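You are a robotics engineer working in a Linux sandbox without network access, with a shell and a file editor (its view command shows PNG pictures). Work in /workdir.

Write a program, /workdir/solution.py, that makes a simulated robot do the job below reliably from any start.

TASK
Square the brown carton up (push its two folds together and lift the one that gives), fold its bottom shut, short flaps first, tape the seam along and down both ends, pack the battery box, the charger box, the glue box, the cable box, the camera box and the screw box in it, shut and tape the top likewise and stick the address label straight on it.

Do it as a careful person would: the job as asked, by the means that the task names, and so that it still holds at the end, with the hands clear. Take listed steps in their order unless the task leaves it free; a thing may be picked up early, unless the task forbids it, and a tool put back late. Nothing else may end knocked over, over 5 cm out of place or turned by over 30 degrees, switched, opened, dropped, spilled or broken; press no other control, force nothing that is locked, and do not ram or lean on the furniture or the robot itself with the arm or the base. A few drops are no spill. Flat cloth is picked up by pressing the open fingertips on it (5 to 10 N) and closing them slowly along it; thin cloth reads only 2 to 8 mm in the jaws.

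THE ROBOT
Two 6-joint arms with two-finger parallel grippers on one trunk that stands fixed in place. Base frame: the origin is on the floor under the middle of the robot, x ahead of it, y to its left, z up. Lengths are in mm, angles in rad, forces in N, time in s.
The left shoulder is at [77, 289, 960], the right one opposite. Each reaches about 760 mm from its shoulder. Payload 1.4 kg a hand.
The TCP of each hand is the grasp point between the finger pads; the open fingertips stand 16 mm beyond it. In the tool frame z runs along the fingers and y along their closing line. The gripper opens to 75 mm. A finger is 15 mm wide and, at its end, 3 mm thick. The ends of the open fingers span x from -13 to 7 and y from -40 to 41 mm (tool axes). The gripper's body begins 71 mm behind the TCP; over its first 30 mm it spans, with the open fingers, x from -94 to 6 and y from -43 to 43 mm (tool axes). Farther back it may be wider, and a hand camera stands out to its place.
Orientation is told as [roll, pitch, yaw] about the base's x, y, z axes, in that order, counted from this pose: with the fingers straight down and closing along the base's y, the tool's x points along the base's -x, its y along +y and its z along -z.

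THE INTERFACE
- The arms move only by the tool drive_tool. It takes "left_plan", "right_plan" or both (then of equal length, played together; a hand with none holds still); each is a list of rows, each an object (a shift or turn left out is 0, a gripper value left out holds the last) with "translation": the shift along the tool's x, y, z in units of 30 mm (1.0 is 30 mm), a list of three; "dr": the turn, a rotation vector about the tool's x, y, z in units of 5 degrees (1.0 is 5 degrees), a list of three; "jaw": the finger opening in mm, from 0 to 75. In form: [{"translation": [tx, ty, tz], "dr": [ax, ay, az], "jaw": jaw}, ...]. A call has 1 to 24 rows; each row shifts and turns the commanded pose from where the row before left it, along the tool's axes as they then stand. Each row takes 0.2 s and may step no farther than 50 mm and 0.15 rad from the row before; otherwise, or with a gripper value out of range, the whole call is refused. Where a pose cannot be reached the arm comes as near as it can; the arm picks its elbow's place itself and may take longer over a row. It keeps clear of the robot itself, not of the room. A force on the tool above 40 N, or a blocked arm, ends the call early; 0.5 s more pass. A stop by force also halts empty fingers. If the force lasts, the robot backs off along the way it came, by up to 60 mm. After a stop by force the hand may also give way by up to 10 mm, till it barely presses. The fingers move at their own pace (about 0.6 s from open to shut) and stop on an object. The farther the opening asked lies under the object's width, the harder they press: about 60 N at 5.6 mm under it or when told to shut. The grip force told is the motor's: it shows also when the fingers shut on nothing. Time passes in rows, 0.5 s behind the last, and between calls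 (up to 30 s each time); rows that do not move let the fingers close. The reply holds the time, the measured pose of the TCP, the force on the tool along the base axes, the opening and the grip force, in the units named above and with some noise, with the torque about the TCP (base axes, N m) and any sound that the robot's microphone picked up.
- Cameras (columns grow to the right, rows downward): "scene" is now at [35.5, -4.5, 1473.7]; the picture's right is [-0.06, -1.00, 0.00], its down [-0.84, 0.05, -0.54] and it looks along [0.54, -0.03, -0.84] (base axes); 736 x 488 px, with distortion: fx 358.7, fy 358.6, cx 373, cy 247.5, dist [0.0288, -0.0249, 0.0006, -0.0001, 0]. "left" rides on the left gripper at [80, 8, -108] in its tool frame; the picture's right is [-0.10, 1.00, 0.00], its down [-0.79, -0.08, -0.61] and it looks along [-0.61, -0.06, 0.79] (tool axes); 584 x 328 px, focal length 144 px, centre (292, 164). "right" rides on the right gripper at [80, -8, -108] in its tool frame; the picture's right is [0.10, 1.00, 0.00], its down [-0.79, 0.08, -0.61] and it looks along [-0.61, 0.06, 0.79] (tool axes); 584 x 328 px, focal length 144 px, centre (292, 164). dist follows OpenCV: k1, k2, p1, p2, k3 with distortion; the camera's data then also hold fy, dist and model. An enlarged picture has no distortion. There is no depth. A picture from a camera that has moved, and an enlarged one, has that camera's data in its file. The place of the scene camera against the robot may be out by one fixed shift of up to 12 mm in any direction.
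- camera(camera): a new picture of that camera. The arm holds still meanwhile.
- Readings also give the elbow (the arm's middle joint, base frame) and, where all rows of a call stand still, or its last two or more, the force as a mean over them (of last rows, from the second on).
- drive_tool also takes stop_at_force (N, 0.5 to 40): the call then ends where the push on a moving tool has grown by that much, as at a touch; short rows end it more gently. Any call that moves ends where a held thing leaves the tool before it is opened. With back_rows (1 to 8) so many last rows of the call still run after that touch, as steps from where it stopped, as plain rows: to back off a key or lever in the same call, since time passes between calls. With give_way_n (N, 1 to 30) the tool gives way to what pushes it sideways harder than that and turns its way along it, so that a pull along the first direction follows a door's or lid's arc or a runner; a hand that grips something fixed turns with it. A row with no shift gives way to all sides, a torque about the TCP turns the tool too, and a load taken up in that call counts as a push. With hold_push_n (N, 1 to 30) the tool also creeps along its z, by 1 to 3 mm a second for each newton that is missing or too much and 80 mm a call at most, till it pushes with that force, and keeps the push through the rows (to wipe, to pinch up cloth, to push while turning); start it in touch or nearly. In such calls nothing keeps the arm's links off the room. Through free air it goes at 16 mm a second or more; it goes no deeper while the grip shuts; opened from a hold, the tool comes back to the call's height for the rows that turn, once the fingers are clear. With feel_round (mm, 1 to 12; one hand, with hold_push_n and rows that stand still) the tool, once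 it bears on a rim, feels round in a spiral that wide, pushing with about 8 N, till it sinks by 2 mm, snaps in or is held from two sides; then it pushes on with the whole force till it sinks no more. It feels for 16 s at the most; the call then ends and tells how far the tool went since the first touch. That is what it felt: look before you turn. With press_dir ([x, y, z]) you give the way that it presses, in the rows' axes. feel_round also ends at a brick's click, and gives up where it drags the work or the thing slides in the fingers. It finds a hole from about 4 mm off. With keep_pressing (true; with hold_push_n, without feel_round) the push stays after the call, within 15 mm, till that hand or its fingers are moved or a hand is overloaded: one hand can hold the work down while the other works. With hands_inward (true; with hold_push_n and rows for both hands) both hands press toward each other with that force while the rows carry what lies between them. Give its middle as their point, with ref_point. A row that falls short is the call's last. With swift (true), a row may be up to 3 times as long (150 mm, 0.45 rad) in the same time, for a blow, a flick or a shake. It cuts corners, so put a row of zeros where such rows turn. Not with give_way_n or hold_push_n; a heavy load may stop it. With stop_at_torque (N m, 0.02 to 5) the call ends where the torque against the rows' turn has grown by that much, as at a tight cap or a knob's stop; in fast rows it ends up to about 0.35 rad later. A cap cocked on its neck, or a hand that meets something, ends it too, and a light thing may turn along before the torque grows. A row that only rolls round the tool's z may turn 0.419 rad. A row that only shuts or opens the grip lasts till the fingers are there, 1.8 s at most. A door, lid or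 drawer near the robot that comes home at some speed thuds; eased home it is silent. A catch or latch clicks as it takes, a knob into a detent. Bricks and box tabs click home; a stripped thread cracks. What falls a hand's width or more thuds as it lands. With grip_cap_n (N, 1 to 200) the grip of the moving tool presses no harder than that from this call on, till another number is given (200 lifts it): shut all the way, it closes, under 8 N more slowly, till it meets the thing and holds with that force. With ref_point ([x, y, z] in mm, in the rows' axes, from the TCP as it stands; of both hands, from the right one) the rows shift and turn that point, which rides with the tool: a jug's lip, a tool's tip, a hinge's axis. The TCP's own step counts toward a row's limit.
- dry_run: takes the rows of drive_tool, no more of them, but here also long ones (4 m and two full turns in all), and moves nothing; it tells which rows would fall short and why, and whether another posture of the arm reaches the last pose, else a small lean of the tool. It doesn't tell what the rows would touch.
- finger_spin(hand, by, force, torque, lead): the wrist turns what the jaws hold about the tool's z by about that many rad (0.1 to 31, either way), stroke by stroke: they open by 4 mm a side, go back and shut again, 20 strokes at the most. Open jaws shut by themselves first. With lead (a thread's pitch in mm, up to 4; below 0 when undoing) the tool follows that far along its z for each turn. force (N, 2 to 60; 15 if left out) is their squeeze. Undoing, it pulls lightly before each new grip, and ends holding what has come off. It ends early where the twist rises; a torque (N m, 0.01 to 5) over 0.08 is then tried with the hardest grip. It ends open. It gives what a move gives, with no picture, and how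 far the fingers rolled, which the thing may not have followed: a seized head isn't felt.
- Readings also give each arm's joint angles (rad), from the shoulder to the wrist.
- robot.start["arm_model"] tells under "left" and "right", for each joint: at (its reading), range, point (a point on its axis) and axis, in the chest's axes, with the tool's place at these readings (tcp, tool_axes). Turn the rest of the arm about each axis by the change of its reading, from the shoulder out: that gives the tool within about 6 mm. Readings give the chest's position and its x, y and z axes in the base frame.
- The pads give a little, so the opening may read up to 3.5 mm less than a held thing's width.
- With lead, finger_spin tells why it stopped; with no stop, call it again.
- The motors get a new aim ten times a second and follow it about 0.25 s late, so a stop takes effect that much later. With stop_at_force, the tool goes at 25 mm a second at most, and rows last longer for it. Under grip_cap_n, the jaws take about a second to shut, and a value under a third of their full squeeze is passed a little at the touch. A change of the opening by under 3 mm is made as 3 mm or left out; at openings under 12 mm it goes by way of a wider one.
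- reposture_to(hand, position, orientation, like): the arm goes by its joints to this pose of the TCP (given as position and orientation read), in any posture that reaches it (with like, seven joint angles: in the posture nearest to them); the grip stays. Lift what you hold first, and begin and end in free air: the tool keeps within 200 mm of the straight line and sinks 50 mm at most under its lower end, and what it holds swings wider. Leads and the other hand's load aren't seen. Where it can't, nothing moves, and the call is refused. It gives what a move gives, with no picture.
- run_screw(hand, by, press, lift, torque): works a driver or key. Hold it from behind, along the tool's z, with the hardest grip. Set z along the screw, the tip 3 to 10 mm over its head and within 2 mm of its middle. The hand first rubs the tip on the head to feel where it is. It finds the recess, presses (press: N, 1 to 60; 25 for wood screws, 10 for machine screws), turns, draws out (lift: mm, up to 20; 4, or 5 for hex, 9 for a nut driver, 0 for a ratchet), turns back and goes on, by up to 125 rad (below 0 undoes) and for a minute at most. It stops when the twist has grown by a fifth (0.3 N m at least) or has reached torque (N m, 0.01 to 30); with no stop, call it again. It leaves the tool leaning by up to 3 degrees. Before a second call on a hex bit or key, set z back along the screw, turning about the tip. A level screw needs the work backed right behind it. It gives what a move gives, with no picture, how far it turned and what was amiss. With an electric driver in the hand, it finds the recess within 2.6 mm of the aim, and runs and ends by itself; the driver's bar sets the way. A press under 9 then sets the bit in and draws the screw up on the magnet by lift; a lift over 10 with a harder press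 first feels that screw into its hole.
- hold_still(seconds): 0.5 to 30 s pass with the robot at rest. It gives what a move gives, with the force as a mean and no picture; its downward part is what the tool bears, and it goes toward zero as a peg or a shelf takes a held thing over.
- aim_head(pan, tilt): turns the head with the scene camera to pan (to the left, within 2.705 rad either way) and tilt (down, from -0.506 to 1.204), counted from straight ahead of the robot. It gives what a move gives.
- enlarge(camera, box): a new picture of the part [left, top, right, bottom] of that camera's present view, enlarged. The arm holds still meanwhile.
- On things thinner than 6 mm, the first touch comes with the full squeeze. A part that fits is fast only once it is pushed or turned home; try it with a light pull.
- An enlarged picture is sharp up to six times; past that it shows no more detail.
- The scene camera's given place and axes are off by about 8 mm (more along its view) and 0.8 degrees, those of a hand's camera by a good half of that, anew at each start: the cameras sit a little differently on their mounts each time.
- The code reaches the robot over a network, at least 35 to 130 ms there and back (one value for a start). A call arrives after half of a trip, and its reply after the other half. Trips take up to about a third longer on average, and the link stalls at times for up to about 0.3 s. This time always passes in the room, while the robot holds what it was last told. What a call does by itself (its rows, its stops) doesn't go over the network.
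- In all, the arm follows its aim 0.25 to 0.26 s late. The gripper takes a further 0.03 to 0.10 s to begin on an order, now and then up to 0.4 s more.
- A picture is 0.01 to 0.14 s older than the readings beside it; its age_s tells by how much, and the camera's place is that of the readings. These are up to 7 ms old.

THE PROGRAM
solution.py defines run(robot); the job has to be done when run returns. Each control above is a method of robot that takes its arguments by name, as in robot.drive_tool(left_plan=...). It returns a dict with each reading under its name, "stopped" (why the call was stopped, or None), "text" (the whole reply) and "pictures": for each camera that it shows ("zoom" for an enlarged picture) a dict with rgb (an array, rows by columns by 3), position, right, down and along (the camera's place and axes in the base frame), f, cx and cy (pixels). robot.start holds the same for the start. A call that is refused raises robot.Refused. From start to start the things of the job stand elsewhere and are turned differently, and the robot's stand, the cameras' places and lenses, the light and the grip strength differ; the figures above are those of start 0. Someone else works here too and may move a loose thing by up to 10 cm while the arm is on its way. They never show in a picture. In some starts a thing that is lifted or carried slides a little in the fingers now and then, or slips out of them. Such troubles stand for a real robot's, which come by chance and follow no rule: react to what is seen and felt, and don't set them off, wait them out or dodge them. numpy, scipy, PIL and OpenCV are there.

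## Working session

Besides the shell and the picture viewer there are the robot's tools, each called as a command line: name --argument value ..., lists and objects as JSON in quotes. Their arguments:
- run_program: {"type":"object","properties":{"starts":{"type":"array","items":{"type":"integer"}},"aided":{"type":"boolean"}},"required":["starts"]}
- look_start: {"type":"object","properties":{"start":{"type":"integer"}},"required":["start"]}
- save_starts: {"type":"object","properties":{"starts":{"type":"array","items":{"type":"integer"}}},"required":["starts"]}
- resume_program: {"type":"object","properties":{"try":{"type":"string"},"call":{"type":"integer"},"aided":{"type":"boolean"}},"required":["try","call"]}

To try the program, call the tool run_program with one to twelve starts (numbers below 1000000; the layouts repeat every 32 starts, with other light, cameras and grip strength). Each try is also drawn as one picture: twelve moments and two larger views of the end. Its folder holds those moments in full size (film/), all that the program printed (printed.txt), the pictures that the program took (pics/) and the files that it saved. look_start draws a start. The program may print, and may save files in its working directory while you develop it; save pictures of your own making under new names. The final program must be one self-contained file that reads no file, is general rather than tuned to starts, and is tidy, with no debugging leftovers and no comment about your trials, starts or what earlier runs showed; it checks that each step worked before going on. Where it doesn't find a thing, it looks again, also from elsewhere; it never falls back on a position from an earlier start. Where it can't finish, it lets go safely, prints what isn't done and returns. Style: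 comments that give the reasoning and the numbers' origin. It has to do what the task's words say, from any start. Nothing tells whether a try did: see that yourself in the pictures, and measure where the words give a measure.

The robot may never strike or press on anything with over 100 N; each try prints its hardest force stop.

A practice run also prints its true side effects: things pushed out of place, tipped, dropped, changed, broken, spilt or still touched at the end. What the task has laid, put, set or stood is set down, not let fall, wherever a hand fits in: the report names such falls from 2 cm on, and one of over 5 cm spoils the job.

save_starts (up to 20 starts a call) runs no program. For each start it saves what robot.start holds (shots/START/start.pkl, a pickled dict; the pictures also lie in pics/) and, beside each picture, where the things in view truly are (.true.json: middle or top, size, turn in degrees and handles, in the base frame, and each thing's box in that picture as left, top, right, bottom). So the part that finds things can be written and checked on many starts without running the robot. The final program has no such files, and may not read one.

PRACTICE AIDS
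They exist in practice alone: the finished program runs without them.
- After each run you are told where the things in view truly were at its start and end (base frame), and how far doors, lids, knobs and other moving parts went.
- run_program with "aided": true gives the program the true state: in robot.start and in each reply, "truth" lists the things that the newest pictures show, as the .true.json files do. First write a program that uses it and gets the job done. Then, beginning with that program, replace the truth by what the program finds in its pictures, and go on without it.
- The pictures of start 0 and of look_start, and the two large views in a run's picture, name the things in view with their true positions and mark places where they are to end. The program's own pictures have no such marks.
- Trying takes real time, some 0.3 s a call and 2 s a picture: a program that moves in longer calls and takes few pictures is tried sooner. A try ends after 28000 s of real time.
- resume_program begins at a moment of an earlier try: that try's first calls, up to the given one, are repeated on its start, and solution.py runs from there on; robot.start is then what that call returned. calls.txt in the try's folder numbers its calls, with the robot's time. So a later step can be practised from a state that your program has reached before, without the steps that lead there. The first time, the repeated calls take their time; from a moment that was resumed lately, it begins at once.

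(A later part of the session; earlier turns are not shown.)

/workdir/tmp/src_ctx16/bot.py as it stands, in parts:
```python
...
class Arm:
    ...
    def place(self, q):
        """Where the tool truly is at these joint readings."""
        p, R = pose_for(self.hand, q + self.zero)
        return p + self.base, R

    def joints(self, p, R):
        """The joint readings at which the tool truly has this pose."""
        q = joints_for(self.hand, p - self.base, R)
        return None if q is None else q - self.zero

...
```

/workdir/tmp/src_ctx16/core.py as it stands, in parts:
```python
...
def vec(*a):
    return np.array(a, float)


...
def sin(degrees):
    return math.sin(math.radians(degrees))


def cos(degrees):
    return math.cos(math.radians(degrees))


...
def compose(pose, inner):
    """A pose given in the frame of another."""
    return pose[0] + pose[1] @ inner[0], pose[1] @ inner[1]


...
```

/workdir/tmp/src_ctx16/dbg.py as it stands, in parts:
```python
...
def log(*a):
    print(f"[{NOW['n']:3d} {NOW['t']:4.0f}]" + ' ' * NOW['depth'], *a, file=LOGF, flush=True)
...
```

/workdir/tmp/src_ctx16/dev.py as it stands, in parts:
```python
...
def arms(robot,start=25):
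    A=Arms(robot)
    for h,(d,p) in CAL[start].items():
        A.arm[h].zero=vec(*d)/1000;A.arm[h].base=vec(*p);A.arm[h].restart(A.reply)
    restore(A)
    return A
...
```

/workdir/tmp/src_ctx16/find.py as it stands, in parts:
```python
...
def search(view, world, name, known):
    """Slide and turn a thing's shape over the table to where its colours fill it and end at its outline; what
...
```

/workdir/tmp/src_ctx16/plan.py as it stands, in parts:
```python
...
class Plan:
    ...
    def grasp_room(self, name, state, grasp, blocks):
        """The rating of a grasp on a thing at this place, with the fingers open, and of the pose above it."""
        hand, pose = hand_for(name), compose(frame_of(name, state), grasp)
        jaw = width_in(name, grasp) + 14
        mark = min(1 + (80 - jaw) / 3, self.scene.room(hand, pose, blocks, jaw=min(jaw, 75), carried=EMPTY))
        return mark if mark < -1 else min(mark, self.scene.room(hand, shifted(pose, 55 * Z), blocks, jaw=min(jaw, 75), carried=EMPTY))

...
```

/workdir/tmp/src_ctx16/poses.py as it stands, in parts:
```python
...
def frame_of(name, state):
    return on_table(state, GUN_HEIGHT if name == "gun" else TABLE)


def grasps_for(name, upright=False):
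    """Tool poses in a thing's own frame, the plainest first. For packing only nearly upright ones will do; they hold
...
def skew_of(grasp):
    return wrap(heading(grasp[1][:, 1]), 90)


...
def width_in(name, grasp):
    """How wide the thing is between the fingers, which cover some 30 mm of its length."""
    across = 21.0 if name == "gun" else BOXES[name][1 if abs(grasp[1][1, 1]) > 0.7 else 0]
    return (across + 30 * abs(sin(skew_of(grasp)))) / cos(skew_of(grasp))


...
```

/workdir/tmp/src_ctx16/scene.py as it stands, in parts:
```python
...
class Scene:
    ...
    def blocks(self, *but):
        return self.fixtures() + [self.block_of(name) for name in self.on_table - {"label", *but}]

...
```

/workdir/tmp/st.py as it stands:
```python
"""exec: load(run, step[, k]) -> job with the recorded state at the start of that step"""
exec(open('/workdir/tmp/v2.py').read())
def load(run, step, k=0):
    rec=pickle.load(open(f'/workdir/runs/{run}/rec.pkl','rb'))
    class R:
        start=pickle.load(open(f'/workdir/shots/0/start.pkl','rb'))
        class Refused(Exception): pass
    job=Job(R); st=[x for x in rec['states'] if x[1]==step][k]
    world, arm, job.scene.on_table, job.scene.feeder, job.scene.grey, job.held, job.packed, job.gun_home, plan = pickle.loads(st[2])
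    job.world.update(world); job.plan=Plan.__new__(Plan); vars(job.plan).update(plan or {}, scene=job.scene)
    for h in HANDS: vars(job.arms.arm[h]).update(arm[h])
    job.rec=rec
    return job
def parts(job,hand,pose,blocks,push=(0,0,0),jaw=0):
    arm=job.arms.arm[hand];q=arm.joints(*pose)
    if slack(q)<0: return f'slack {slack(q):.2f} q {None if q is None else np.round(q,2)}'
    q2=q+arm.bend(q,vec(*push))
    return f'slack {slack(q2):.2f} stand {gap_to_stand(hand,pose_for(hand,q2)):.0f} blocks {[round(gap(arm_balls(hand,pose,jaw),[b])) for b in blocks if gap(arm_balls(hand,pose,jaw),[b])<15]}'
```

View /workdir/runs/098_start20/film.png

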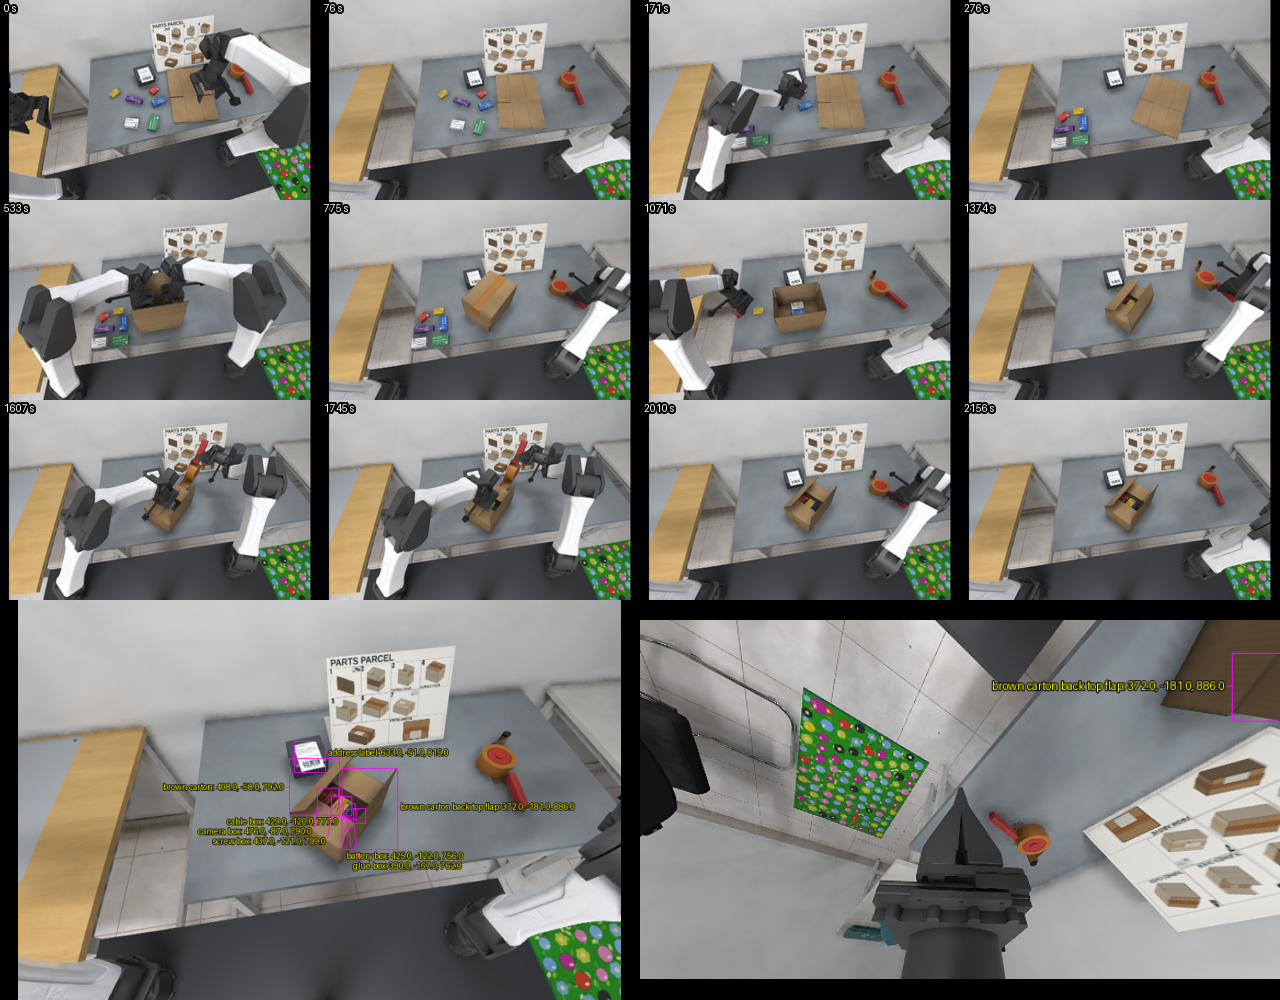

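```bash
cd /workdir && sed -n '738,770p' runs/098_start20/log.txt | cut -c1-210; grep -n 'FIT carton' runs/098_start20/log.txt | awk -F: '$1>768 && $1<960' | cut -c1-220
```

```text
[669 1176]  FIT carton 0.99 [669] [396.9 -49.4   1.1  90.8  90.   90.   90.   90.   87.7   1.   86.2   0.7   3. ] | true inside [396.0, -49.0, 748.0] -89.0 
[669 1176] > crease_long_flaps
[670 1181]  m24 l:[295   1 979] lag[ -6 -53 -29] P[0 0 0] w0 
[671 1182]  m3 l:[281 -47 947] lag[ 8 -4  3] P[0 0 0] w0 
[672 1188]  m24 r:[504 -52 948] lag[ 1 -5  2] P[0 0 0] w0 
[673 1188]  FIT carton 0.99 [673] [396.7 -49.3   1.2  90.8  90.   90.   90.   90.   90.    1.   90.    0.7   3. ] | true inside [396.0, -49.0, 748.0] -89.0 lw=91 lt=92 ft=0 fb=90 bt=1 rt=90 rw=91 
[674 1189]  m3 l:[283 -49 915] lag[ 6 -2  0] P[0 0 0] w0 r:[503 -53 913] lag[ 2 -4  2] P[0 0 0] w0 
[675 1190]  m1 l:[288 -52 913] lag[1 0 1] P[0 0 0] w0 r:[502 -54 913] lag[ 2 -3  2] P[0 0 0] w0 
[676 1190]  m1 r:[505 -58 914] lag[0 1 1] P[0 0 0] w0 
[677 1192]  m3 l:[309 -49 912] lag[-5 -2  3] P[2 0 0] w0 r:[489 -58 917] lag[ 1  1 -1] P[-2  0  0] w0 
[678 1192]  m2 l:[321 -48 912] lag[-4 -2  4] P[5 0 0] w0 r:[473 -57 916] lag[5 0 0] P[-5  0  0] w0 
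[679 1194]  m2 l:[324 -49 911] lag[ 5 -2  2] P[4 0 0] w0 r:[468 -58 914] lag[-3  0 -1] P[-4  0 -1] w0 
[680 1194]  m2 l:[335 -48 907] lag[ 6 -2  1] P[ 5  0 -1] w0 r:[454 -58 909] lag[ 0  0 -1] P[-4  0 -2] w0 
[681 1195]  m2 l:[352 -48 897] lag[ 0 -2  5] P[ 6  0 -2] w0 r:[445 -59 904] lag[-2  0 -2] P[-4  0 -3] w0 
[682 1196]  m2 l:[379 -55 907] lag[-19   5 -13] P[ 6  0 -2] w0 r:[439 -60 899] lag[-6  1 -5] P[-4  0 -4] w0 
[683 1197]  m2 l:[373 -40 880] lag[-13 -10  13] P[ 2  0 -4] w0 r:[427 -61 891] lag[6 2 3] P[-5  0 -5] w0 
[684 1198]  m2 l:[370 -44 881] lag[-3 -6  2] P[-1  0 -2] w0 r:[427 -61 886] lag[ 0  2 -3] P[-3  0 -5] w0 
[685 1199]  m2 l:[378 -47 877] lag[-7 -3 -6] P[-1  0 -1] w0 r:[418 -61 866] lag[5 2 5] P[-2  0 -6] w0 
[686 1200]  m2 l:[387 -48 874] lag[-15  -2 -15] P[-1  0 -2] w0 r:[423 -61 858] lag[-1  2  2] P[ 0  0 -5] w0 
[687 1201]  m2 l:[389 -48 874] lag[-17  -2 -14] P[-1  0 -4] w0 r:[422 -61 858] lag[0 2 2] P[ 0  0 -5] w0 
[688 1202]  m2 l:[394 -47 871] lag[-21  -3 -11] P[ 0  0 -6] w0 r:[423 -61 858] lag[-2  2  2] P[ 0  0 -4] w0 
[689 1203]  m2 l:[396 -46 860] lag[-24  -4 -11] P[-1  0 -8] w0 LEAD89/0.13 r:[430 -58 855] lag[-8  0 -7] P[ 0  0 -4] w0 
[690 1204]  m2 l:[397 -46 859] lag[-25  -4 -10] P[-1  0 -8] w0 LEAD91/0.14 r:[428 -57 854] lag[-6 -2 -6] P[-1  0 -5] w0 
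[691 1205]  m2 l:[397 -46 859] lag[-25  -4 -10] P[-1  0 -8] w0 LEAD91/0.14 r:[421 -59 848] lag[1 0 0] P[-2  0 -7] w0 
[691 1205]  FOLDED inside [396.0, -49.0, 748.0] -89.0 lt=92 ft=90 fb=90 bt=49 rt=90 rb=90 rw=91 
[692 1206]  m2 l:[400 -45 855] lag[-28  -5  -6] P[ 0  0 -9] w0 LEAD88/0.14 r:[422 -62 847] lag[0 3 2] P[ 0  0 -9] w0 
[694 1215]  m2 l:[401 -47 858] lag[-29  -2  -9] P[0 0 0] w0 r:[424 -57 851] lag[-2 -2 -3] P[0 0 0] w0 
[695 1219]  m21 l:[329 101 949] lag[ 0 -1 -5] P[0 0 0] w0 r:[ 465 -208  945] lag[ 0  0 -1] P[0 0 0] w0 
[696 1224]  m23 l:[152 543 984] lag[0 0 0] P[0 0 0] w0 
[697 1230]  m23 r:[ 152 -542  981] lag[0 0 3] P[0 0 0] w0 
[698 1230]  FIT carton 0.88 [698] [382.4 -50.3   1.6  90.9  90.   90.   90.   90.   90.   59.   90.   52.7   3. ] | true inside [396.0, -49.0, 748.0] -89.0 
[698 1230] ===== tape the top
[698 1230] > tape
771:[699 1230]  FIT carton 0.88 [699] [382.3 -50.2   1.7  90.9  90.   90.   90.   90.   90.   62.2  90.   52.6   3. ] | true inside [396.0, -49.0, 748.0] -89.0 
775:[703 1238]   FIT carton 0.63 [702, 703] [380.2 -48.3   2.1  90.9  90.   90.   90.   90.   90.   62.2  90.   52.6   3. ] | true inside [396.0, -49.0, 748.0] -89.0 lw=91 lt=92 lb=90 ft=53 rt=90 rb=90 rw=91 
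788:[716 1260]  FIT carton 0.85 [716] [ 429.5 -117.9   45.2   91.    90.    90.    90.    90.    90.    62.2   90.    53.2    3. ] | true inside [396.0, -49.0, 748.0] -89.0 
797:[724 1270]  FIT carton 0.84 [724] [ 429.5 -117.9   45.2   90.9   90.    90.    90.    90.    90.    62.2   90.    53.3    3. ] | true inside [396.0, -49.0, 748.0] -89.0 rw=91 
798:[726 1271]  FIT carton 0.90 [726] [ 429.1 -117.9   45.2   91.4   90.    90.    90.    90.    90.    62.1   90.    52.9    3. ] | true inside [396.0, -49.0, 748.0] -89.0 rw=91 
799:[726 1271]  FIT carton 0.26 [726] [473.7 -84.2   5.3  88.5  90.   90.   90.   90.   90.   64.3  90.   53.    3. ] | true inside [396.0, -49.0, 748.0] -89.0 rw=91 
800:[726 1271]  FIT carton 0.34 [726] [443.6 -97.8  27.   91.4  90.   90.   90.   90.   90.   67.2  90.   47.7   3. ] | true inside [396.0, -49.0, 748.0] -89.0 rw=91 
801:[726 1271]  FIT carton 0.89 [726] [ 429.3 -118.3   45.1   92.8   90.    90.    90.    90.    90.    64.7   90.    52.8    3. ] | true inside [396.0, -49.0, 748.0] -89.0 rw=91 
802:[726 1271]  FIT carton 0.90 [726] [ 429.1 -117.9   45.2   91.4   90.    90.    90.    90.    90.    62.1   90.    52.9    3. ] | true inside [396.0, -49.0, 748.0] -89.0 rw=91 
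803:[726 1271]  FIT carton 0.88 [726] [ 429.3 -118.3   45.2   92.5   90.    90.    90.    90.    90.    67.5   90.    53.     3. ] | true inside [396.0, -49.0, 748.0] -89.0 rw=91 
804:[726 1271]  FIT carton 0.26 [726] [ 409.7 -150.7   72.    81.4   90.    90.    90.    90.    90.    62.8   90.    47.7    3. ] | true inside [396.0, -49.0, 748.0] -89.0 rw=91 
805:[726 1271]  FIT carton 0.15 [726] [441.4 -65.4  88.2  87.8  90.   90.   90.   90.   90.   60.2  90.   52.9   3. ] | true inside [396.0, -49.0, 748.0] -89.0 rw=91 
806:[726 1271]  FIT carton 0.20 [726] [469.1 -93.9   4.3  91.   90.   90.   90.   90.   90.  -12.7  90.  -11.3   3. ] | true inside [396.0, -49.0, 748.0] -89.0 rw=91 
807:[726 1271]  FIT carton 0.24 [726] [450.  -93.6  18.9  91.3  90.   90.   90.   90.   90.   -4.4  90.    0.    3. ] | true inside [396.0, -49.0, 748.0] -89.0 rw=91 
808:[726 1271]  FIT carton 0.71 [726] [ 429.1 -118.4   45.    92.1   90.    90.    90.    90.    90.     3.2   90.     0.1    3. ] | true inside [396.0, -49.0, 748.0] -89.0 rw=91 
809:[726 1271]  FIT carton 0.65 [726] [ 428.9 -118.2   45.1   91.3   90.    90.    90.    90.    90.     0.6   90.     0.1    3. ] | true inside [396.0, -49.0, 748.0] -89.0 rw=91 
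810:[726 1271]  FIT carton 0.89 [726] [ 429.1 -118.4   45.4   91.7   90.    90.    90.    90.    90.    20.5   90.    23.9    3. ] | true inside [396.0, -49.0, 748.0] -89.0 rw=91 
811:[726 1271]  FIT carton 0.15 [726] [460.1 -76.7  81.9  99.5  90.   90.   90.   90.   90.   -9.3  90.    4.4   3. ] | true inside [396.0, -49.0, 748.0] -89.0 rw=91 
812:[726 1271]  FIT carton 0.18 [726] [454.8 -69.3  87.7  96.3  90.   90.   90.   90.   90.  -11.2  90.    1.8   3. ] | true inside [396.0, -49.0, 748.0] -89.0 rw=91 
813:[726 1271]  FIT carton 0.25 [726] [473.1 -84.2   5.5  88.3  90.   90.   90.   90.   90.  -14.5  90.   52.7   3. ] | true inside [396.0, -49.0, 748.0] -89.0 rw=91 
814:[726 1271]  FIT carton 0.33 [726] [445.5 -98.8  25.5  91.8  90.   90.   90.   90.   90.   -2.7  90.   47.2   3. ] | true inside [396.0, -49.0, 748.0] -89.0 rw=91 
815:[726 1271]  FIT carton 0.91 [726] [ 429.3 -118.2   45.1   92.    90.    90.    90.    90.    90.     1.7   90.    52.9    3. ] | true inside [396.0, -49.0, 748.0] -89.0 rw=91 
816:[726 1271]  FIT carton 0.88 [726] [ 429.2 -118.    45.2   91.4   90.    90.    90.    90.    90.     0.6   90.    52.9    3. ] | true inside [396.0, -49.0, 748.0] -89.0 rw=91 
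817:[726 1271]  FIT carton 0.99 [726] [ 429.2 -118.    45.3   91.5   90.    90.    90.    90.    90.    20.4   90.    53.1    3. ] | true inside [396.0, -49.0, 748.0] -89.0 rw=91 
818:[726 1271]  FIT carton 0.25 [726] [ 427.  -138.    73.6   98.2   90.    90.    90.    90.    90.    -0.9   90.    62.6    3. ] | true inside [396.0, -49.0, 748.0] -89.0 rw=91 
819:[726 1271]  FIT carton 0.19 [726] [452.9 -64.6  88.4  96.2  90.   90.   90.   90.   90.  -14.1  90.   53.    3. ] | true inside [396.0, -49.0, 748.0] -89.0 rw=91 
820:[726 1271]  FIT carton 0.18 [726] [ 410.3 -146.3    1.1   97.9   90.    90.    90.    90.    90.    53.    90.    -1.4    3. ] | true inside [396.0, -49.0, 748.0] -89.0 rw=91 
821:[726 1271]  FIT carton 0.24 [726] [450.  -93.3  18.6  92.3  90.   90.   90.   90.   90.   56.8  90.    0.    3. ] | true inside [396.0, -49.0, 748.0] -89.0 rw=91 
822:[726 1271]  FIT carton 0.74 [726] [ 428.5 -118.1   44.7   91.2   90.    90.    90.    90.    90.    23.7   90.     0.1    3. ] | true inside [396.0, -49.0, 748.0] -89.0 rw=91 
823:[726 1271]  FIT carton 0.65 [726] [ 428.7 -118.1   45.1   91.3   90.    90.    90.    90.    90.    52.6   90.     0.1    3. ] | true inside [396.0, -49.0, 748.0] -89.0 rw=91 
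824:[726 1271]  FIT carton 0.89 [726] [ 428.6 -118.2   45.1   91.2   90.    90.    90.    90.    90.    23.3   90.    24.     3. ] | true inside [396.0, -49.0, 748.0] -89.0 rw=91 
825:[726 1271]  FIT carton 0.26 [726] [ 407.6 -142.2   66.3   81.6   90.    90.    90.    90.    90.    52.7   90.     1.1    3. ] | true inside [396.0, -49.0, 748.0] -89.0 rw=91 
826:[726 1271]  FIT carton 0.13 [726] [460.1 -70.5  88.3  92.7  90.   90.   90.   90.   90.   55.2  90.    0.1   3. ] | true inside [396.0, -49.0, 748.0] -89.0 rw=91 
827:[726 1271]  FIT carton 0.27 [726] [470.9 -86.2   7.   89.8  90.   90.   90.   90.   90.   55.3  90.   52.5   3. ] | true inside [396.0, -49.0, 748.0] -89.0 rw=91 
828:[726 1271]  FIT carton 0.34 [726] [444.1 -97.1  27.   90.8  90.   90.   90.   90.   90.   61.5  90.   48.4   3. ] | true inside [396.0, -49.0, 748.0] -89.0 rw=91 
829:[726 1271]  FIT carton 0.98 [726] [ 428.9 -118.    44.9   91.3   90.    90.    90.    90.    90.    24.6   90.    52.5    3. ] | true inside [396.0, -49.0, 748.0] -89.0 rw=91 
830:[726 1271]  FIT carton 0.90 [726] [ 429.  -117.9   45.1   91.3   90.    90.    90.    90.    90.    52.7   90.    52.8    3. ] | true inside [396.0, -49.0, 748.0] -89.0 rw=91 
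831:[726 1271]  FIT carton 0.96 [726] [ 428.8 -118.2   45.2   91.3   90.    90.    90.    90.    90.    22.9   90.    52.7    3. ] | true inside [396.0, -49.0, 748.0] -89.0 rw=91 
832:[726 1271]  FIT carton 0.24 [726] [ 407.9 -147.1   69.3   83.7   90.    90.    90.    90.    90.    49.3   90.    46.4    3. ] | true inside [396.0, -49.0, 748.0] -89.0 rw=91 
833:[726 1271]  FIT carton 0.14 [726] [445.1 -65.8  87.2  90.4  90.   90.   90.   90.   90.   51.3  90.   52.8   3. ] | true inside [396.0, -49.0, 748.0] -89.0 rw=91 
834:[727 1271]  FIT carton 0.95 [727] [ 429.5 -117.9   45.1   91.    90.    90.    90.    90.    90.    21.9   90.    53.2    3. ] | true inside [396.0, -49.0, 748.0] -89.0 rw=91 
841:[732 1292]    FIT carton 0.80 [732] [ 430.  -118.    45.1   91.    90.    90.    90.    90.    90.    21.9   90.    53.2    3. ] | true inside [396.0, -49.0, 748.0] -89.0 lw=91 lt=92 lb=90 ft=53 bt=23 rt=90 rb=90 rw=
896:[787 1384]  FIT carton 0.80 [787] [ 429.1 -118.7   46.9   91.    90.    90.    90.    90.    90.    89.    90.    89.2    3. ] | true inside [396.0, -49.0, 748.0] -89.0 
897:[789 1385]  FIT carton 0.82 [789] [ 428.5 -118.8   47.    91.4   90.    90.    90.    90.    90.    85.4   90.    88.6    3. ] | true inside [396.0, -49.0, 748.0] -89.0 
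898:[789 1385]  FIT carton 0.20 [789] [ 440.5 -151.1    3.4  103.    90.    90.    90.    90.    90.    90.4   90.    95.     3. ] | true inside [396.0, -49.0, 748.0] -89.0 
899:[789 1385]  FIT carton 0.29 [789] [455.4 -92.   21.4  88.4  90.   90.   90.   90.   90.   81.2  90.   86.4   3. ] | true inside [396.0, -49.0, 748.0] -89.0 
900:[789 1385]  FIT carton 0.84 [789] [ 428.6 -119.1   46.9   92.1   90.    90.    90.    90.    90.    83.7   90.    88.8    3. ] | true inside [396.0, -49.0, 748.0] -89.0 
901:[789 1385]  FIT carton 0.82 [789] [ 428.4 -118.8   47.    91.3   90.    90.    90.    90.    90.    85.6   90.    88.5    3. ] | true inside [396.0, -49.0, 748.0] -89.0 
902:[789 1385]  FIT carton 0.83 [789] [ 428.5 -118.8   47.1   91.4   90.    90.    90.    90.    90.    85.2   90.    88.6    3. ] | true inside [396.0, -49.0, 748.0] -89.0 
903:[789 1385]  FIT carton 0.23 [789] [ 415.6 -148.3   70.1   94.6   90.    90.    90.    90.    90.    85.8   90.    87.6    3. ] | true inside [396.0, -49.0, 748.0] -89.0 
904:[789 1385]  FIT carton 0.19 [789] [ 437.9 -128.7   90.7   84.4   90.    90.    90.    90.    90.    90.3   90.    89.     3. ] | true inside [396.0, -49.0, 748.0] -89.0 
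905:[789 1385]  FIT carton 0.20 [789] [467.4 -98.9   6.2  93.1  90.   90.   90.   90.   90.  -10.7  90.  -10.1   3. ] | true inside [396.0, -49.0, 748.0] -89.0 
906:[789 1385]  FIT carton 0.25 [789] [450.2 -97.1  17.9  94.3  90.   90.   90.   90.   90.   -5.7  90.    0.    3. ] | true inside [396.0, -49.0, 748.0] -89.0 
907:[789 1385]  FIT carton 0.68 [789] [ 428.1 -119.5   46.9   92.5   90.    90.    90.    90.    90.     2.9   90.     0.1    3. ] | true inside [396.0, -49.0, 748.0] -89.0 
908:[789 1385]  FIT carton 0.66 [789] [ 428.  -119.1   47.    91.4   90.    90.    90.    90.    90.     0.6   90.     0.1    3. ] | true inside [396.0, -49.0, 748.0] -89.0 
909:[789 1385]  FIT carton 0.88 [789] [ 428.3 -119.    47.2   91.5   90.    90.    90.    90.    90.    21.9   90.    23.1    3. ] | true inside [396.0, -49.0, 748.0] -89.0 
910:[789 1385]  FIT carton 0.24 [789] [ 459.2 -106.8   70.4   87.1   90.    90.    90.    90.    90.   -15.1   90.    -2.     3. ] | true inside [396.0, -49.0, 748.0] -89.0 
911:[789 1385]  FIT carton 0.19 [789] [462.6 -66.9  89.8  98.4  90.   90.   90.   90.   90.  -13.7  90.    1.2   3. ] | true inside [396.0, -49.0, 748.0] -89.0 
912:[789 1385]  FIT carton 0.23 [789] [ 461.9 -141.9    7.2  109.3   90.    90.    90.    90.    90.    -2.8   90.    60.5    3. ] | true inside [396.0, -49.0, 748.0] -89.0 
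913:[789 1385]  FIT carton 0.27 [789] [450.4 -96.1  20.8  92.8  90.   90.   90.   90.   90.   -4.8  90.   49.5   3. ] | true inside [396.0, -49.0, 748.0] -89.0 
914:[789 1385]  FIT carton 0.91 [789] [ 428.4 -119.1   47.    92.3   90.    90.    90.    90.    90.     1.8   90.    53.4    3. ] | true inside [396.0, -49.0, 748.0] -89.0 
915:[789 1385]  FIT carton 0.89 [789] [ 428.3 -118.9   47.1   91.4   90.    90.    90.    90.    90.     0.6   90.    53.4    3. ] | true inside [396.0, -49.0, 748.0] -89.0 
916:[789 1385]  FIT carton 0.98 [789] [ 428.4 -118.9   47.2   91.6   90.    90.    90.    90.    90.    21.8   90.    53.6    3. ] | true inside [396.0, -49.0, 748.0] -89.0 
917:[789 1385]  FIT carton 0.29 [789] [ 424.8 -138.    68.5   99.4   90.    90.    90.    90.    90.    -0.7   90.    59.4    3. ] | true inside [396.0, -49.0, 748.0] -89.0 
918:[789 1385]  FIT carton 0.20 [789] [458.1 -67.5  87.3 100.1  90.   90.   90.   90.   90.   -8.6  90.   53.1   3. ] | true inside [396.0, -49.0, 748.0] -89.0 
919:[789 1385]  FIT carton 0.19 [789] [ 409.5 -105.1    1.3   93.7   90.    90.    90.    90.    90.    51.2   90.    -1.1    3. ] | true inside [396.0, -49.0, 748.0] -89.0 
920:[789 1385]  FIT carton 0.22 [789] [451.2 -94.8  19.8  93.   90.   90.   90.   90.   90.   55.1  90.    0.    3. ] | true inside [396.0, -49.0, 748.0] -89.0 
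921:[789 1385]  FIT carton 0.69 [789] [ 427.8 -119.5   46.7   92.2   90.    90.    90.    90.    90.    41.5   90.     0.2    3. ] | true inside [396.0, -49.0, 748.0] -89.0 
922:[789 1385]  FIT carton 0.67 [789] [ 427.8 -119.    46.9   91.3   90.    90.    90.    90.    90.    52.6   90.     0.1    3. ] | true inside [396.0, -49.0, 748.0] -89.0 
923:[789 1385]  FIT carton 0.89 [789] [ 427.7 -119.    46.9   91.1   90.    90.    90.    90.    90.    25.    90.    23.     3. ] | true inside [396.0, -49.0, 748.0] -89.0 
924:[789 1385]  FIT carton 0.29 [789] [ 407.7 -141.1   65.3   85.    90.    90.    90.    90.    90.    51.2   90.     3.1    3. ] | true inside [396.0, -49.0, 748.0] -89.0 
925:[789 1385]  FIT carton 0.13 [789] [458.5 -73.   86.4  93.9  90.   90.   90.   90.   90.   55.5  90.    1.5   3. ] | true inside [396.0, -49.0, 748.0] -89.0 
926:[789 1385]  FIT carton 0.26 [789] [471.7 -84.1   7.1  87.8  90.   90.   90.   90.   90.   53.   90.   51.7   3. ] | true inside [396.0, -49.0, 748.0] -89.0 
927:[789 1385]  FIT carton 0.30 [789] [448.7 -91.5  23.   90.6  90.   90.   90.   90.   90.   58.   90.   47.    3. ] | true inside [396.0, -49.0, 748.0] -89.0 
928:[789 1385]  FIT carton 0.92 [789] [ 428.3 -119.1   47.    92.3   90.    90.    90.    90.    90.    52.9   90.    53.3    3. ] | true inside [396.0, -49.0, 748.0] -89.0 
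929:[789 1385]  FIT carton 0.90 [789] [ 428.2 -118.8   47.    91.4   90.    90.    90.    90.    90.    52.7   90.    53.4    3. ] | true inside [396.0, -49.0, 748.0] -89.0 
930:[789 1385]  FIT carton 0.91 [789] [ 428.2 -118.9   47.1   91.6   90.    90.    90.    90.    90.    52.9   90.    53.4    3. ] | true inside [396.0, -49.0, 748.0] -89.0 
931:[789 1385]  FIT carton 0.27 [789] [ 414.8 -148.2   70.1   91.9   90.    90.    90.    90.    90.    50.1   90.    51.4    3. ] | true inside [396.0, -49.0, 748.0] -89.0 
932:[789 1385]  FIT carton 0.20 [789] [ 411.7 -167.9   84.8   91.7   90.    90.    90.    90.    90.    52.7   90.    47.6    3. ] | true inside [396.0, -49.0, 748.0] -89.0 
933:[790 1385]  FIT carton 0.96 [790] [ 428.6 -118.8   47.    91.1   90.    90.    90.    90.    90.    23.5   90.    53.7    3. ] | true inside [396.0, -49.0, 748.0] -89.0 
943:[798 1398]  FIT carton 0.95 [798] [ 428.6 -118.7   47.    91.    90.    90.    90.    90.    90.    23.4   90.    53.7    3. ] | true inside [396.0, -49.0, 748.0] -89.0 
956:[810 1412]  FIT carton 0.95 [810] [ 428.5 -118.7   47.    91.1   90.    90.    90.    90.    90.    23.4   90.    53.8    3. ] | true inside [396.0, -49.0, 748.0] -89.0 
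```

```bash
cd /workdir && sed -n '80,94p' runs/098_start27/log.txt | cut -c1-200; grep -n 'BOXES =' -A3 src/things.py; cat > tmp/b2.py <<'E'
exec(open('/workdir/tmp/st.py').read())
np.set_printoptions(precision=2,suppress=True,linewidth=200)
job=load('098_start27','make room')
job.world['charger']=vec(249,432,0)
name='screw';job.world[name]=vec(584.3,-33.1,19.9)
print(job.world['left'],job.world['left camera'],job.scene.feeder)
grasps=grasps_for(name);blocks=job.scene.blocks(name,'carton')
marks=[job.plan.grasp_room(name,job.world[name],g,blocks) for g in grasps]
for k in np.argsort(np.negative(marks))[:8]:
    g=grasps[k];P=compose(frame_of(name,job.world[name]),g)
    print(round(marks[k],2),'skew',round(skew_of(g)),'w',round(width_in(name,g)),'tcp',P[0],'z',P[1][:,2],'y',P[1][:,1],job.arms.arm['left'].joints(*P))
E
python3 -W ignore tmp/b2.py
```

```text
[ 67  122]  > park screw
[ 67  122]   > take screw
[ 68  128]    m24 l:[576 -36 808] lag[3 3 1] P[0 0 0] w61 
[ 69  128]    FIT screw 1.00 [69] [584.3 -33.1  19.9] | true [587.0, -37.0, 750.0] 19.0 tilt 0 @69
[ 70  129]    m2 l:[581 -35 777] lag[3 2 4] P[0 0 0] w61 
[ 71  130]    m1 l:[587 -31 779] lag[-2 -2  2] P[0 0 0] w61 
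[ 72  131]    m1 l:[582 -34 780] lag[2 1 2] P[0 0 0] w61 
[ 73  132]    m1 l:[584 -30 781] lag[ 0 -3  1] P[0 0 0] w61 
[ 74  133]    m4 l:[586 -33 774] lag[ -2   0 -21] P[0 0 0] w61 
[ 75  134]    m1 l:[586 -37 771] lag[ -1   4 -17] P[0 0 0] w61 
[ 76  136]    m1 l:[588 -38 771] lag[ -4   5 -17] P[0 0 0] w0 
[ 77  137]    m1 l:[588 -38 771] lag[ -4   5 -17] P[0 0 0] w0 
[ 78  138]    m1 l:[587 -39 770] lag[ -3   6 -17] P[0 0 0] w62 
[ 79  140]    m4 l:[584 -33 805] lag[0 0 4] P[0 0 0] w62 
[ 79  140]    EXC take Failed('the fingers did not close on the screw')
7:BOXES = {"battery": (88, 52, 18), "charger": (72, 46, 34), "glue": (104, 30, 26),
8-         "cable": (84, 44, 24), "camera": (56, 42, 22), "screw": (58, 38, 20)}
9-# The carton: half its inner length and width, half a wall's height, flap length and card thickness.
10-HALF_LONG, HALF_WIDE, HALF_HIGH, FLAP, CARD = 120.0, 85.0, 51.0, 86.0, 3.6
[  0.47  -0.07   0.12  -2.18   2.22   3.18 -13.11   1.31   1.2 ] [  0.38   2.3  -14.05  -0.02  -0.12  -0.1 ] [557.09 153.52   0.03]
4.92 skew -20 w 51 tcp [568.94 -33.07 759.06] z [ 0.87 -0.   -0.5 ] y [0. 1. 0.] [ 0.69  1.13  1.31 -0.19  2.12  0.34]
4.86 skew -8 w 42 tcp [569.17 -35.92 758.96] z [ 0.86  0.14 -0.49] y [-0.21  0.97 -0.08] [ 0.72  1.18  1.18 -0.02  2.27  0.58]
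4.67 skew -12 w 45 tcp [569.11 -35.58 758.96] z [ 0.86  0.15 -0.49] y [-0.13  0.99  0.08] [0.73 1.22 1.11 0.03 2.29 0.42]
4.33 skew -20 w 51 tcp [570.11 -33.08 760.65] z [ 0.77 -0.   -0.64] y [0. 1. 0.] [0.66 1.17 1.1  0.16 2.02 0.41]
3.72 skew -27 w 58 tcp [570.27 -30.57 760.52] z [ 0.76 -0.16 -0.63] y [ 0.12  0.99 -0.1 ] [ 0.61  1.1   1.27 -0.02  1.85  0.35]
3.4 skew -28 w 59 tcp [569.12 -30.57 758.96] z [ 0.86 -0.16 -0.49] y [ 0.14  0.99 -0.08] [ 0.64  1.08  1.45 -0.36  1.93  0.28]
3.34 skew -7 w 42 tcp [570.25 -35.52 760.52] z [ 0.76  0.11 -0.63] y [-0.22  0.97 -0.1 ] [0.68 1.21 1.   0.28 2.14 0.68]
3.01 skew -26 w 57 tcp [571.85 -30.58 761.61] z [ 0.63 -0.16 -0.76] y [ 0.1   0.99 -0.12] [0.59 1.18 0.99 0.33 1.76 0.4 ]
```

```bash
cd /workdir && grep -n 'TABLE_TOP\|TABLE -' tmp/src_ctx15/*.py src/*.py | cut -c1-190; grep -n 'def room' -A14 tmp/src_ctx15/scene.py | cut -c1-190
```

```text
tmp/src_ctx15/job.py:236:        arms.line("left", ledge_pose(place, -150, TABLE - 5), step=2)
tmp/src_ctx15/room.py:11:TABLE_TOP = vec(600, 0, TABLE - 50), np.eye(3), vec(420, 1100, 50)
tmp/src_ctx15/scene.py:172:        blocks, width = self.blocks(*but) + STAND + [TABLE_TOP], max(arms.width(hand), jaw or 0)
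src/job.py:236:        arms.line("left", ledge_pose(place, -150, TABLE - 5), step=2)
src/room.py:13:TABLE_TOP = vec(600, 0, TABLE - 50), np.eye(3), vec(420, 1100, 50)
src/scene.py:172:        blocks, width = self.blocks(*but) + [TABLE_TOP], max(arms.width(hand), jaw or 0)
152:    def room(self, hand, pose, blocks, push=(0, 0, 0), jaw=0.0, carried=None):
153-        """1 or more where a pose is well within reach and clear of the blocks, below 0 where it may touch one, below -1
154-        where it cannot be taken. The robot tests its stand against the command, which lies beyond the pose by the bend
155-        of the joints."""
156-        arm = self.arms.arm[hand]
157-        q = arm.joints(*pose)
158-        if slack(q) < 0:
159-            return slack(q) / 0.1 - 1
160-        q = q + arm.bend(q, vec(*push))
161-        return min(slack(q) / 0.1, gap(arm_balls(hand, pose_for(hand, q), jaw), STAND) / 12,
162-                   gap(arm_balls(hand, pose, jaw, arm.carried if carried is None else carried), blocks) / 12)
163-
164-    def go(self, hand, pose, jaw=None, but=()):
165-        """A free move: straight in the joints if that is clear, else raised, else drawn in toward the shoulder."""
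166-        arms, arm = self.arms, self.arms.arm[hand]
```

```bash
cd /workdir && cat > tmp/b3.py <<'E'
import re,glob,numpy as np,math,sys
np.set_printoptions(precision=0,suppress=True,linewidth=220)
for f in sorted(sum((glob.glob(f'runs/{r}_start*/log.txt') for r in sys.argv[1:]),[])):
    L=open(f).read().split('\n');i=0
    for i,l in enumerate(L):
        if '> crease_long_flaps' not in l: continue
        rows=[];place=None
        for l in L[i:]:
            if 'FOLDED' in l or 'EXC' in l: break
            m=re.search(r'FIT carton \S+ \[\d+\] \[(.*?)\]',l)
            if m: st=np.array(m.group(1).split(),float);place=st
            v=re.findall(r'([lr]):\[(.*?)\] lag\[(.*?)\] P\[(.*?)\]',l)
            if len(v)==2 and place is not None:
                top=921 if place[-1]==1 else 845.6
                out=[]
                for h,p,lag,P in v:
                    p=np.array(p.split(),float);s=1 if h=='l' else -1;a=math.radians(place[2])
                    x=(p[0]-place[0])*math.cos(a)+(p[1]-place[1])*math.sin(a)
                    if place[-1]==1: top=740+2*51+86+3.6-10.6
                    u,w=s*x+87,p[2]-top
                    out.append((math.hypot(u,w),math.degrees(math.atan2(u,w)),np.linalg.norm(np.array(P.split(),float))))
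                if out[0][2]>2.5: rows.append(out)
        r=np.array(rows)
        print(f[5:16],int(place[-1]),'L',r[:,0,0],'| R',int(r[:,1,0].min()),int(r[:,1,0].max()))
E
python3 tmp/b3.py 094 098
```

```text
094_start16 1 L [80. 77. 76. 78. 78. 75. 63. 65. 79. 69.] | R 66 78
094_start16 3 L [74. 70. 66. 66. 68. 68. 83. 66. 63. 68.] | R 59 71
094_start17 1 L [76. 77. 76. 77. 76. 81. 74. 62. 64. 67. 66. 64.] | R 59 77
094_start17 3 L [70. 68. 67. 67. 70. 71. 75. 76. 57. 60. 68. 68. 66. 60.] | R 55 70
094_start18 1 L [78. 76. 76. 75. 76. 77. 80. 76. 65. 62.] | R 60 77
094_start18 3 L [72. 69. 68. 68. 68. 73. 78. 62. 67. 63.] | R 62 71
094_start2/ 1 L [79. 80. 77. 77. 77. 77. 77. 67. 67. 64. 52. 52. 52. 50. 50. 51.] | R 57 81
094_start2/ 3 L [71. 69. 69. 70. 68. 69. 67. 51. 55. 55. 54. 53. 53. 53. 54. 54.] | R 57 71
094_start20 1 L [78. 77. 78. 79. 79. 76. 71. 63. 63. 63. 70.] | R 56 80
094_start20 3 L [73. 73. 65. 67. 69. 71. 69. 71. 71. 57. 62. 66. 75. 71.] | R 55 71
094_start21 1 L [81. 80. 78. 76. 76. 75. 70. 69. 67. 68.] | R 56 79
094_start21 3 L [70. 68. 66. 67. 67. 81. 72. 64. 65. 63.] | R 62 74
094_start22 1 L [77. 77. 77. 76. 74. 84. 64. 62. 63.] | R 60 75
094_start22 3 L [74. 73. 69. 69. 69. 70. 67. 57. 59. 65. 69. 66. 63.] | R 55 70
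094_start23 1 L [82. 80. 77. 77. 78. 77. 74. 66. 67. 68. 68. 68. 84. 71.] | R 62 79
094_start23 3 L [71. 70. 68. 69. 69. 71. 73. 69. 66. 64.] | R 57 72
098_start16 1 L [81. 77. 78. 80. 71. 61. 75. 72. 65.] | R 62 80
098_start16 3 L [77. 71. 64. 65. 69. 70. 71. 72. 67. 64. 64.] | R 64 71
098_start17 1 L [80. 79. 77. 78. 75. 80. 70. 62. 64. 66. 65. 66.] | R 58 77
098_start17 3 L [77. 71. 64. 67. 67. 68. 80. 73. 53. 63. 65. 65. 64. 62.] | R 56 72
098_start18 1 L [79. 77. 77. 76. 77. 77. 80. 74. 65. 62.] | R 59 78
098_start18 3 L [69. 67. 66. 66. 71. 82. 72. 60. 67. 62.] | R 63 70
098_start20 1 L [83. 82. 76. 76. 76. 76. 76. 69. 62. 63. 61. 82.] | R 62 79
098_start20 3 L [67. 67. 66. 67. 93. 72. 84. 88. 88. 88. 88.] | R 54 72
098_start24 1 L [80. 78. 77. 77. 77. 77. 70. 74. 65. 64.] | R 58 80
098_start24 3 L [72. 71. 71. 70. 69. 69. 73. 65. 64. 64. 62.] | R 53 71
098_start28 1 L [79. 79. 80. 78. 78. 75. 70. 61. 64. 63. 65.] | R 56 78
098_start29 1 L [79. 77. 77. 78. 76. 84. 72. 69. 66. 63.] | R 64 76
098_start29 3 L [69. 69. 66. 67. 81. 75. 60. 64. 62.] | R 64 72
```

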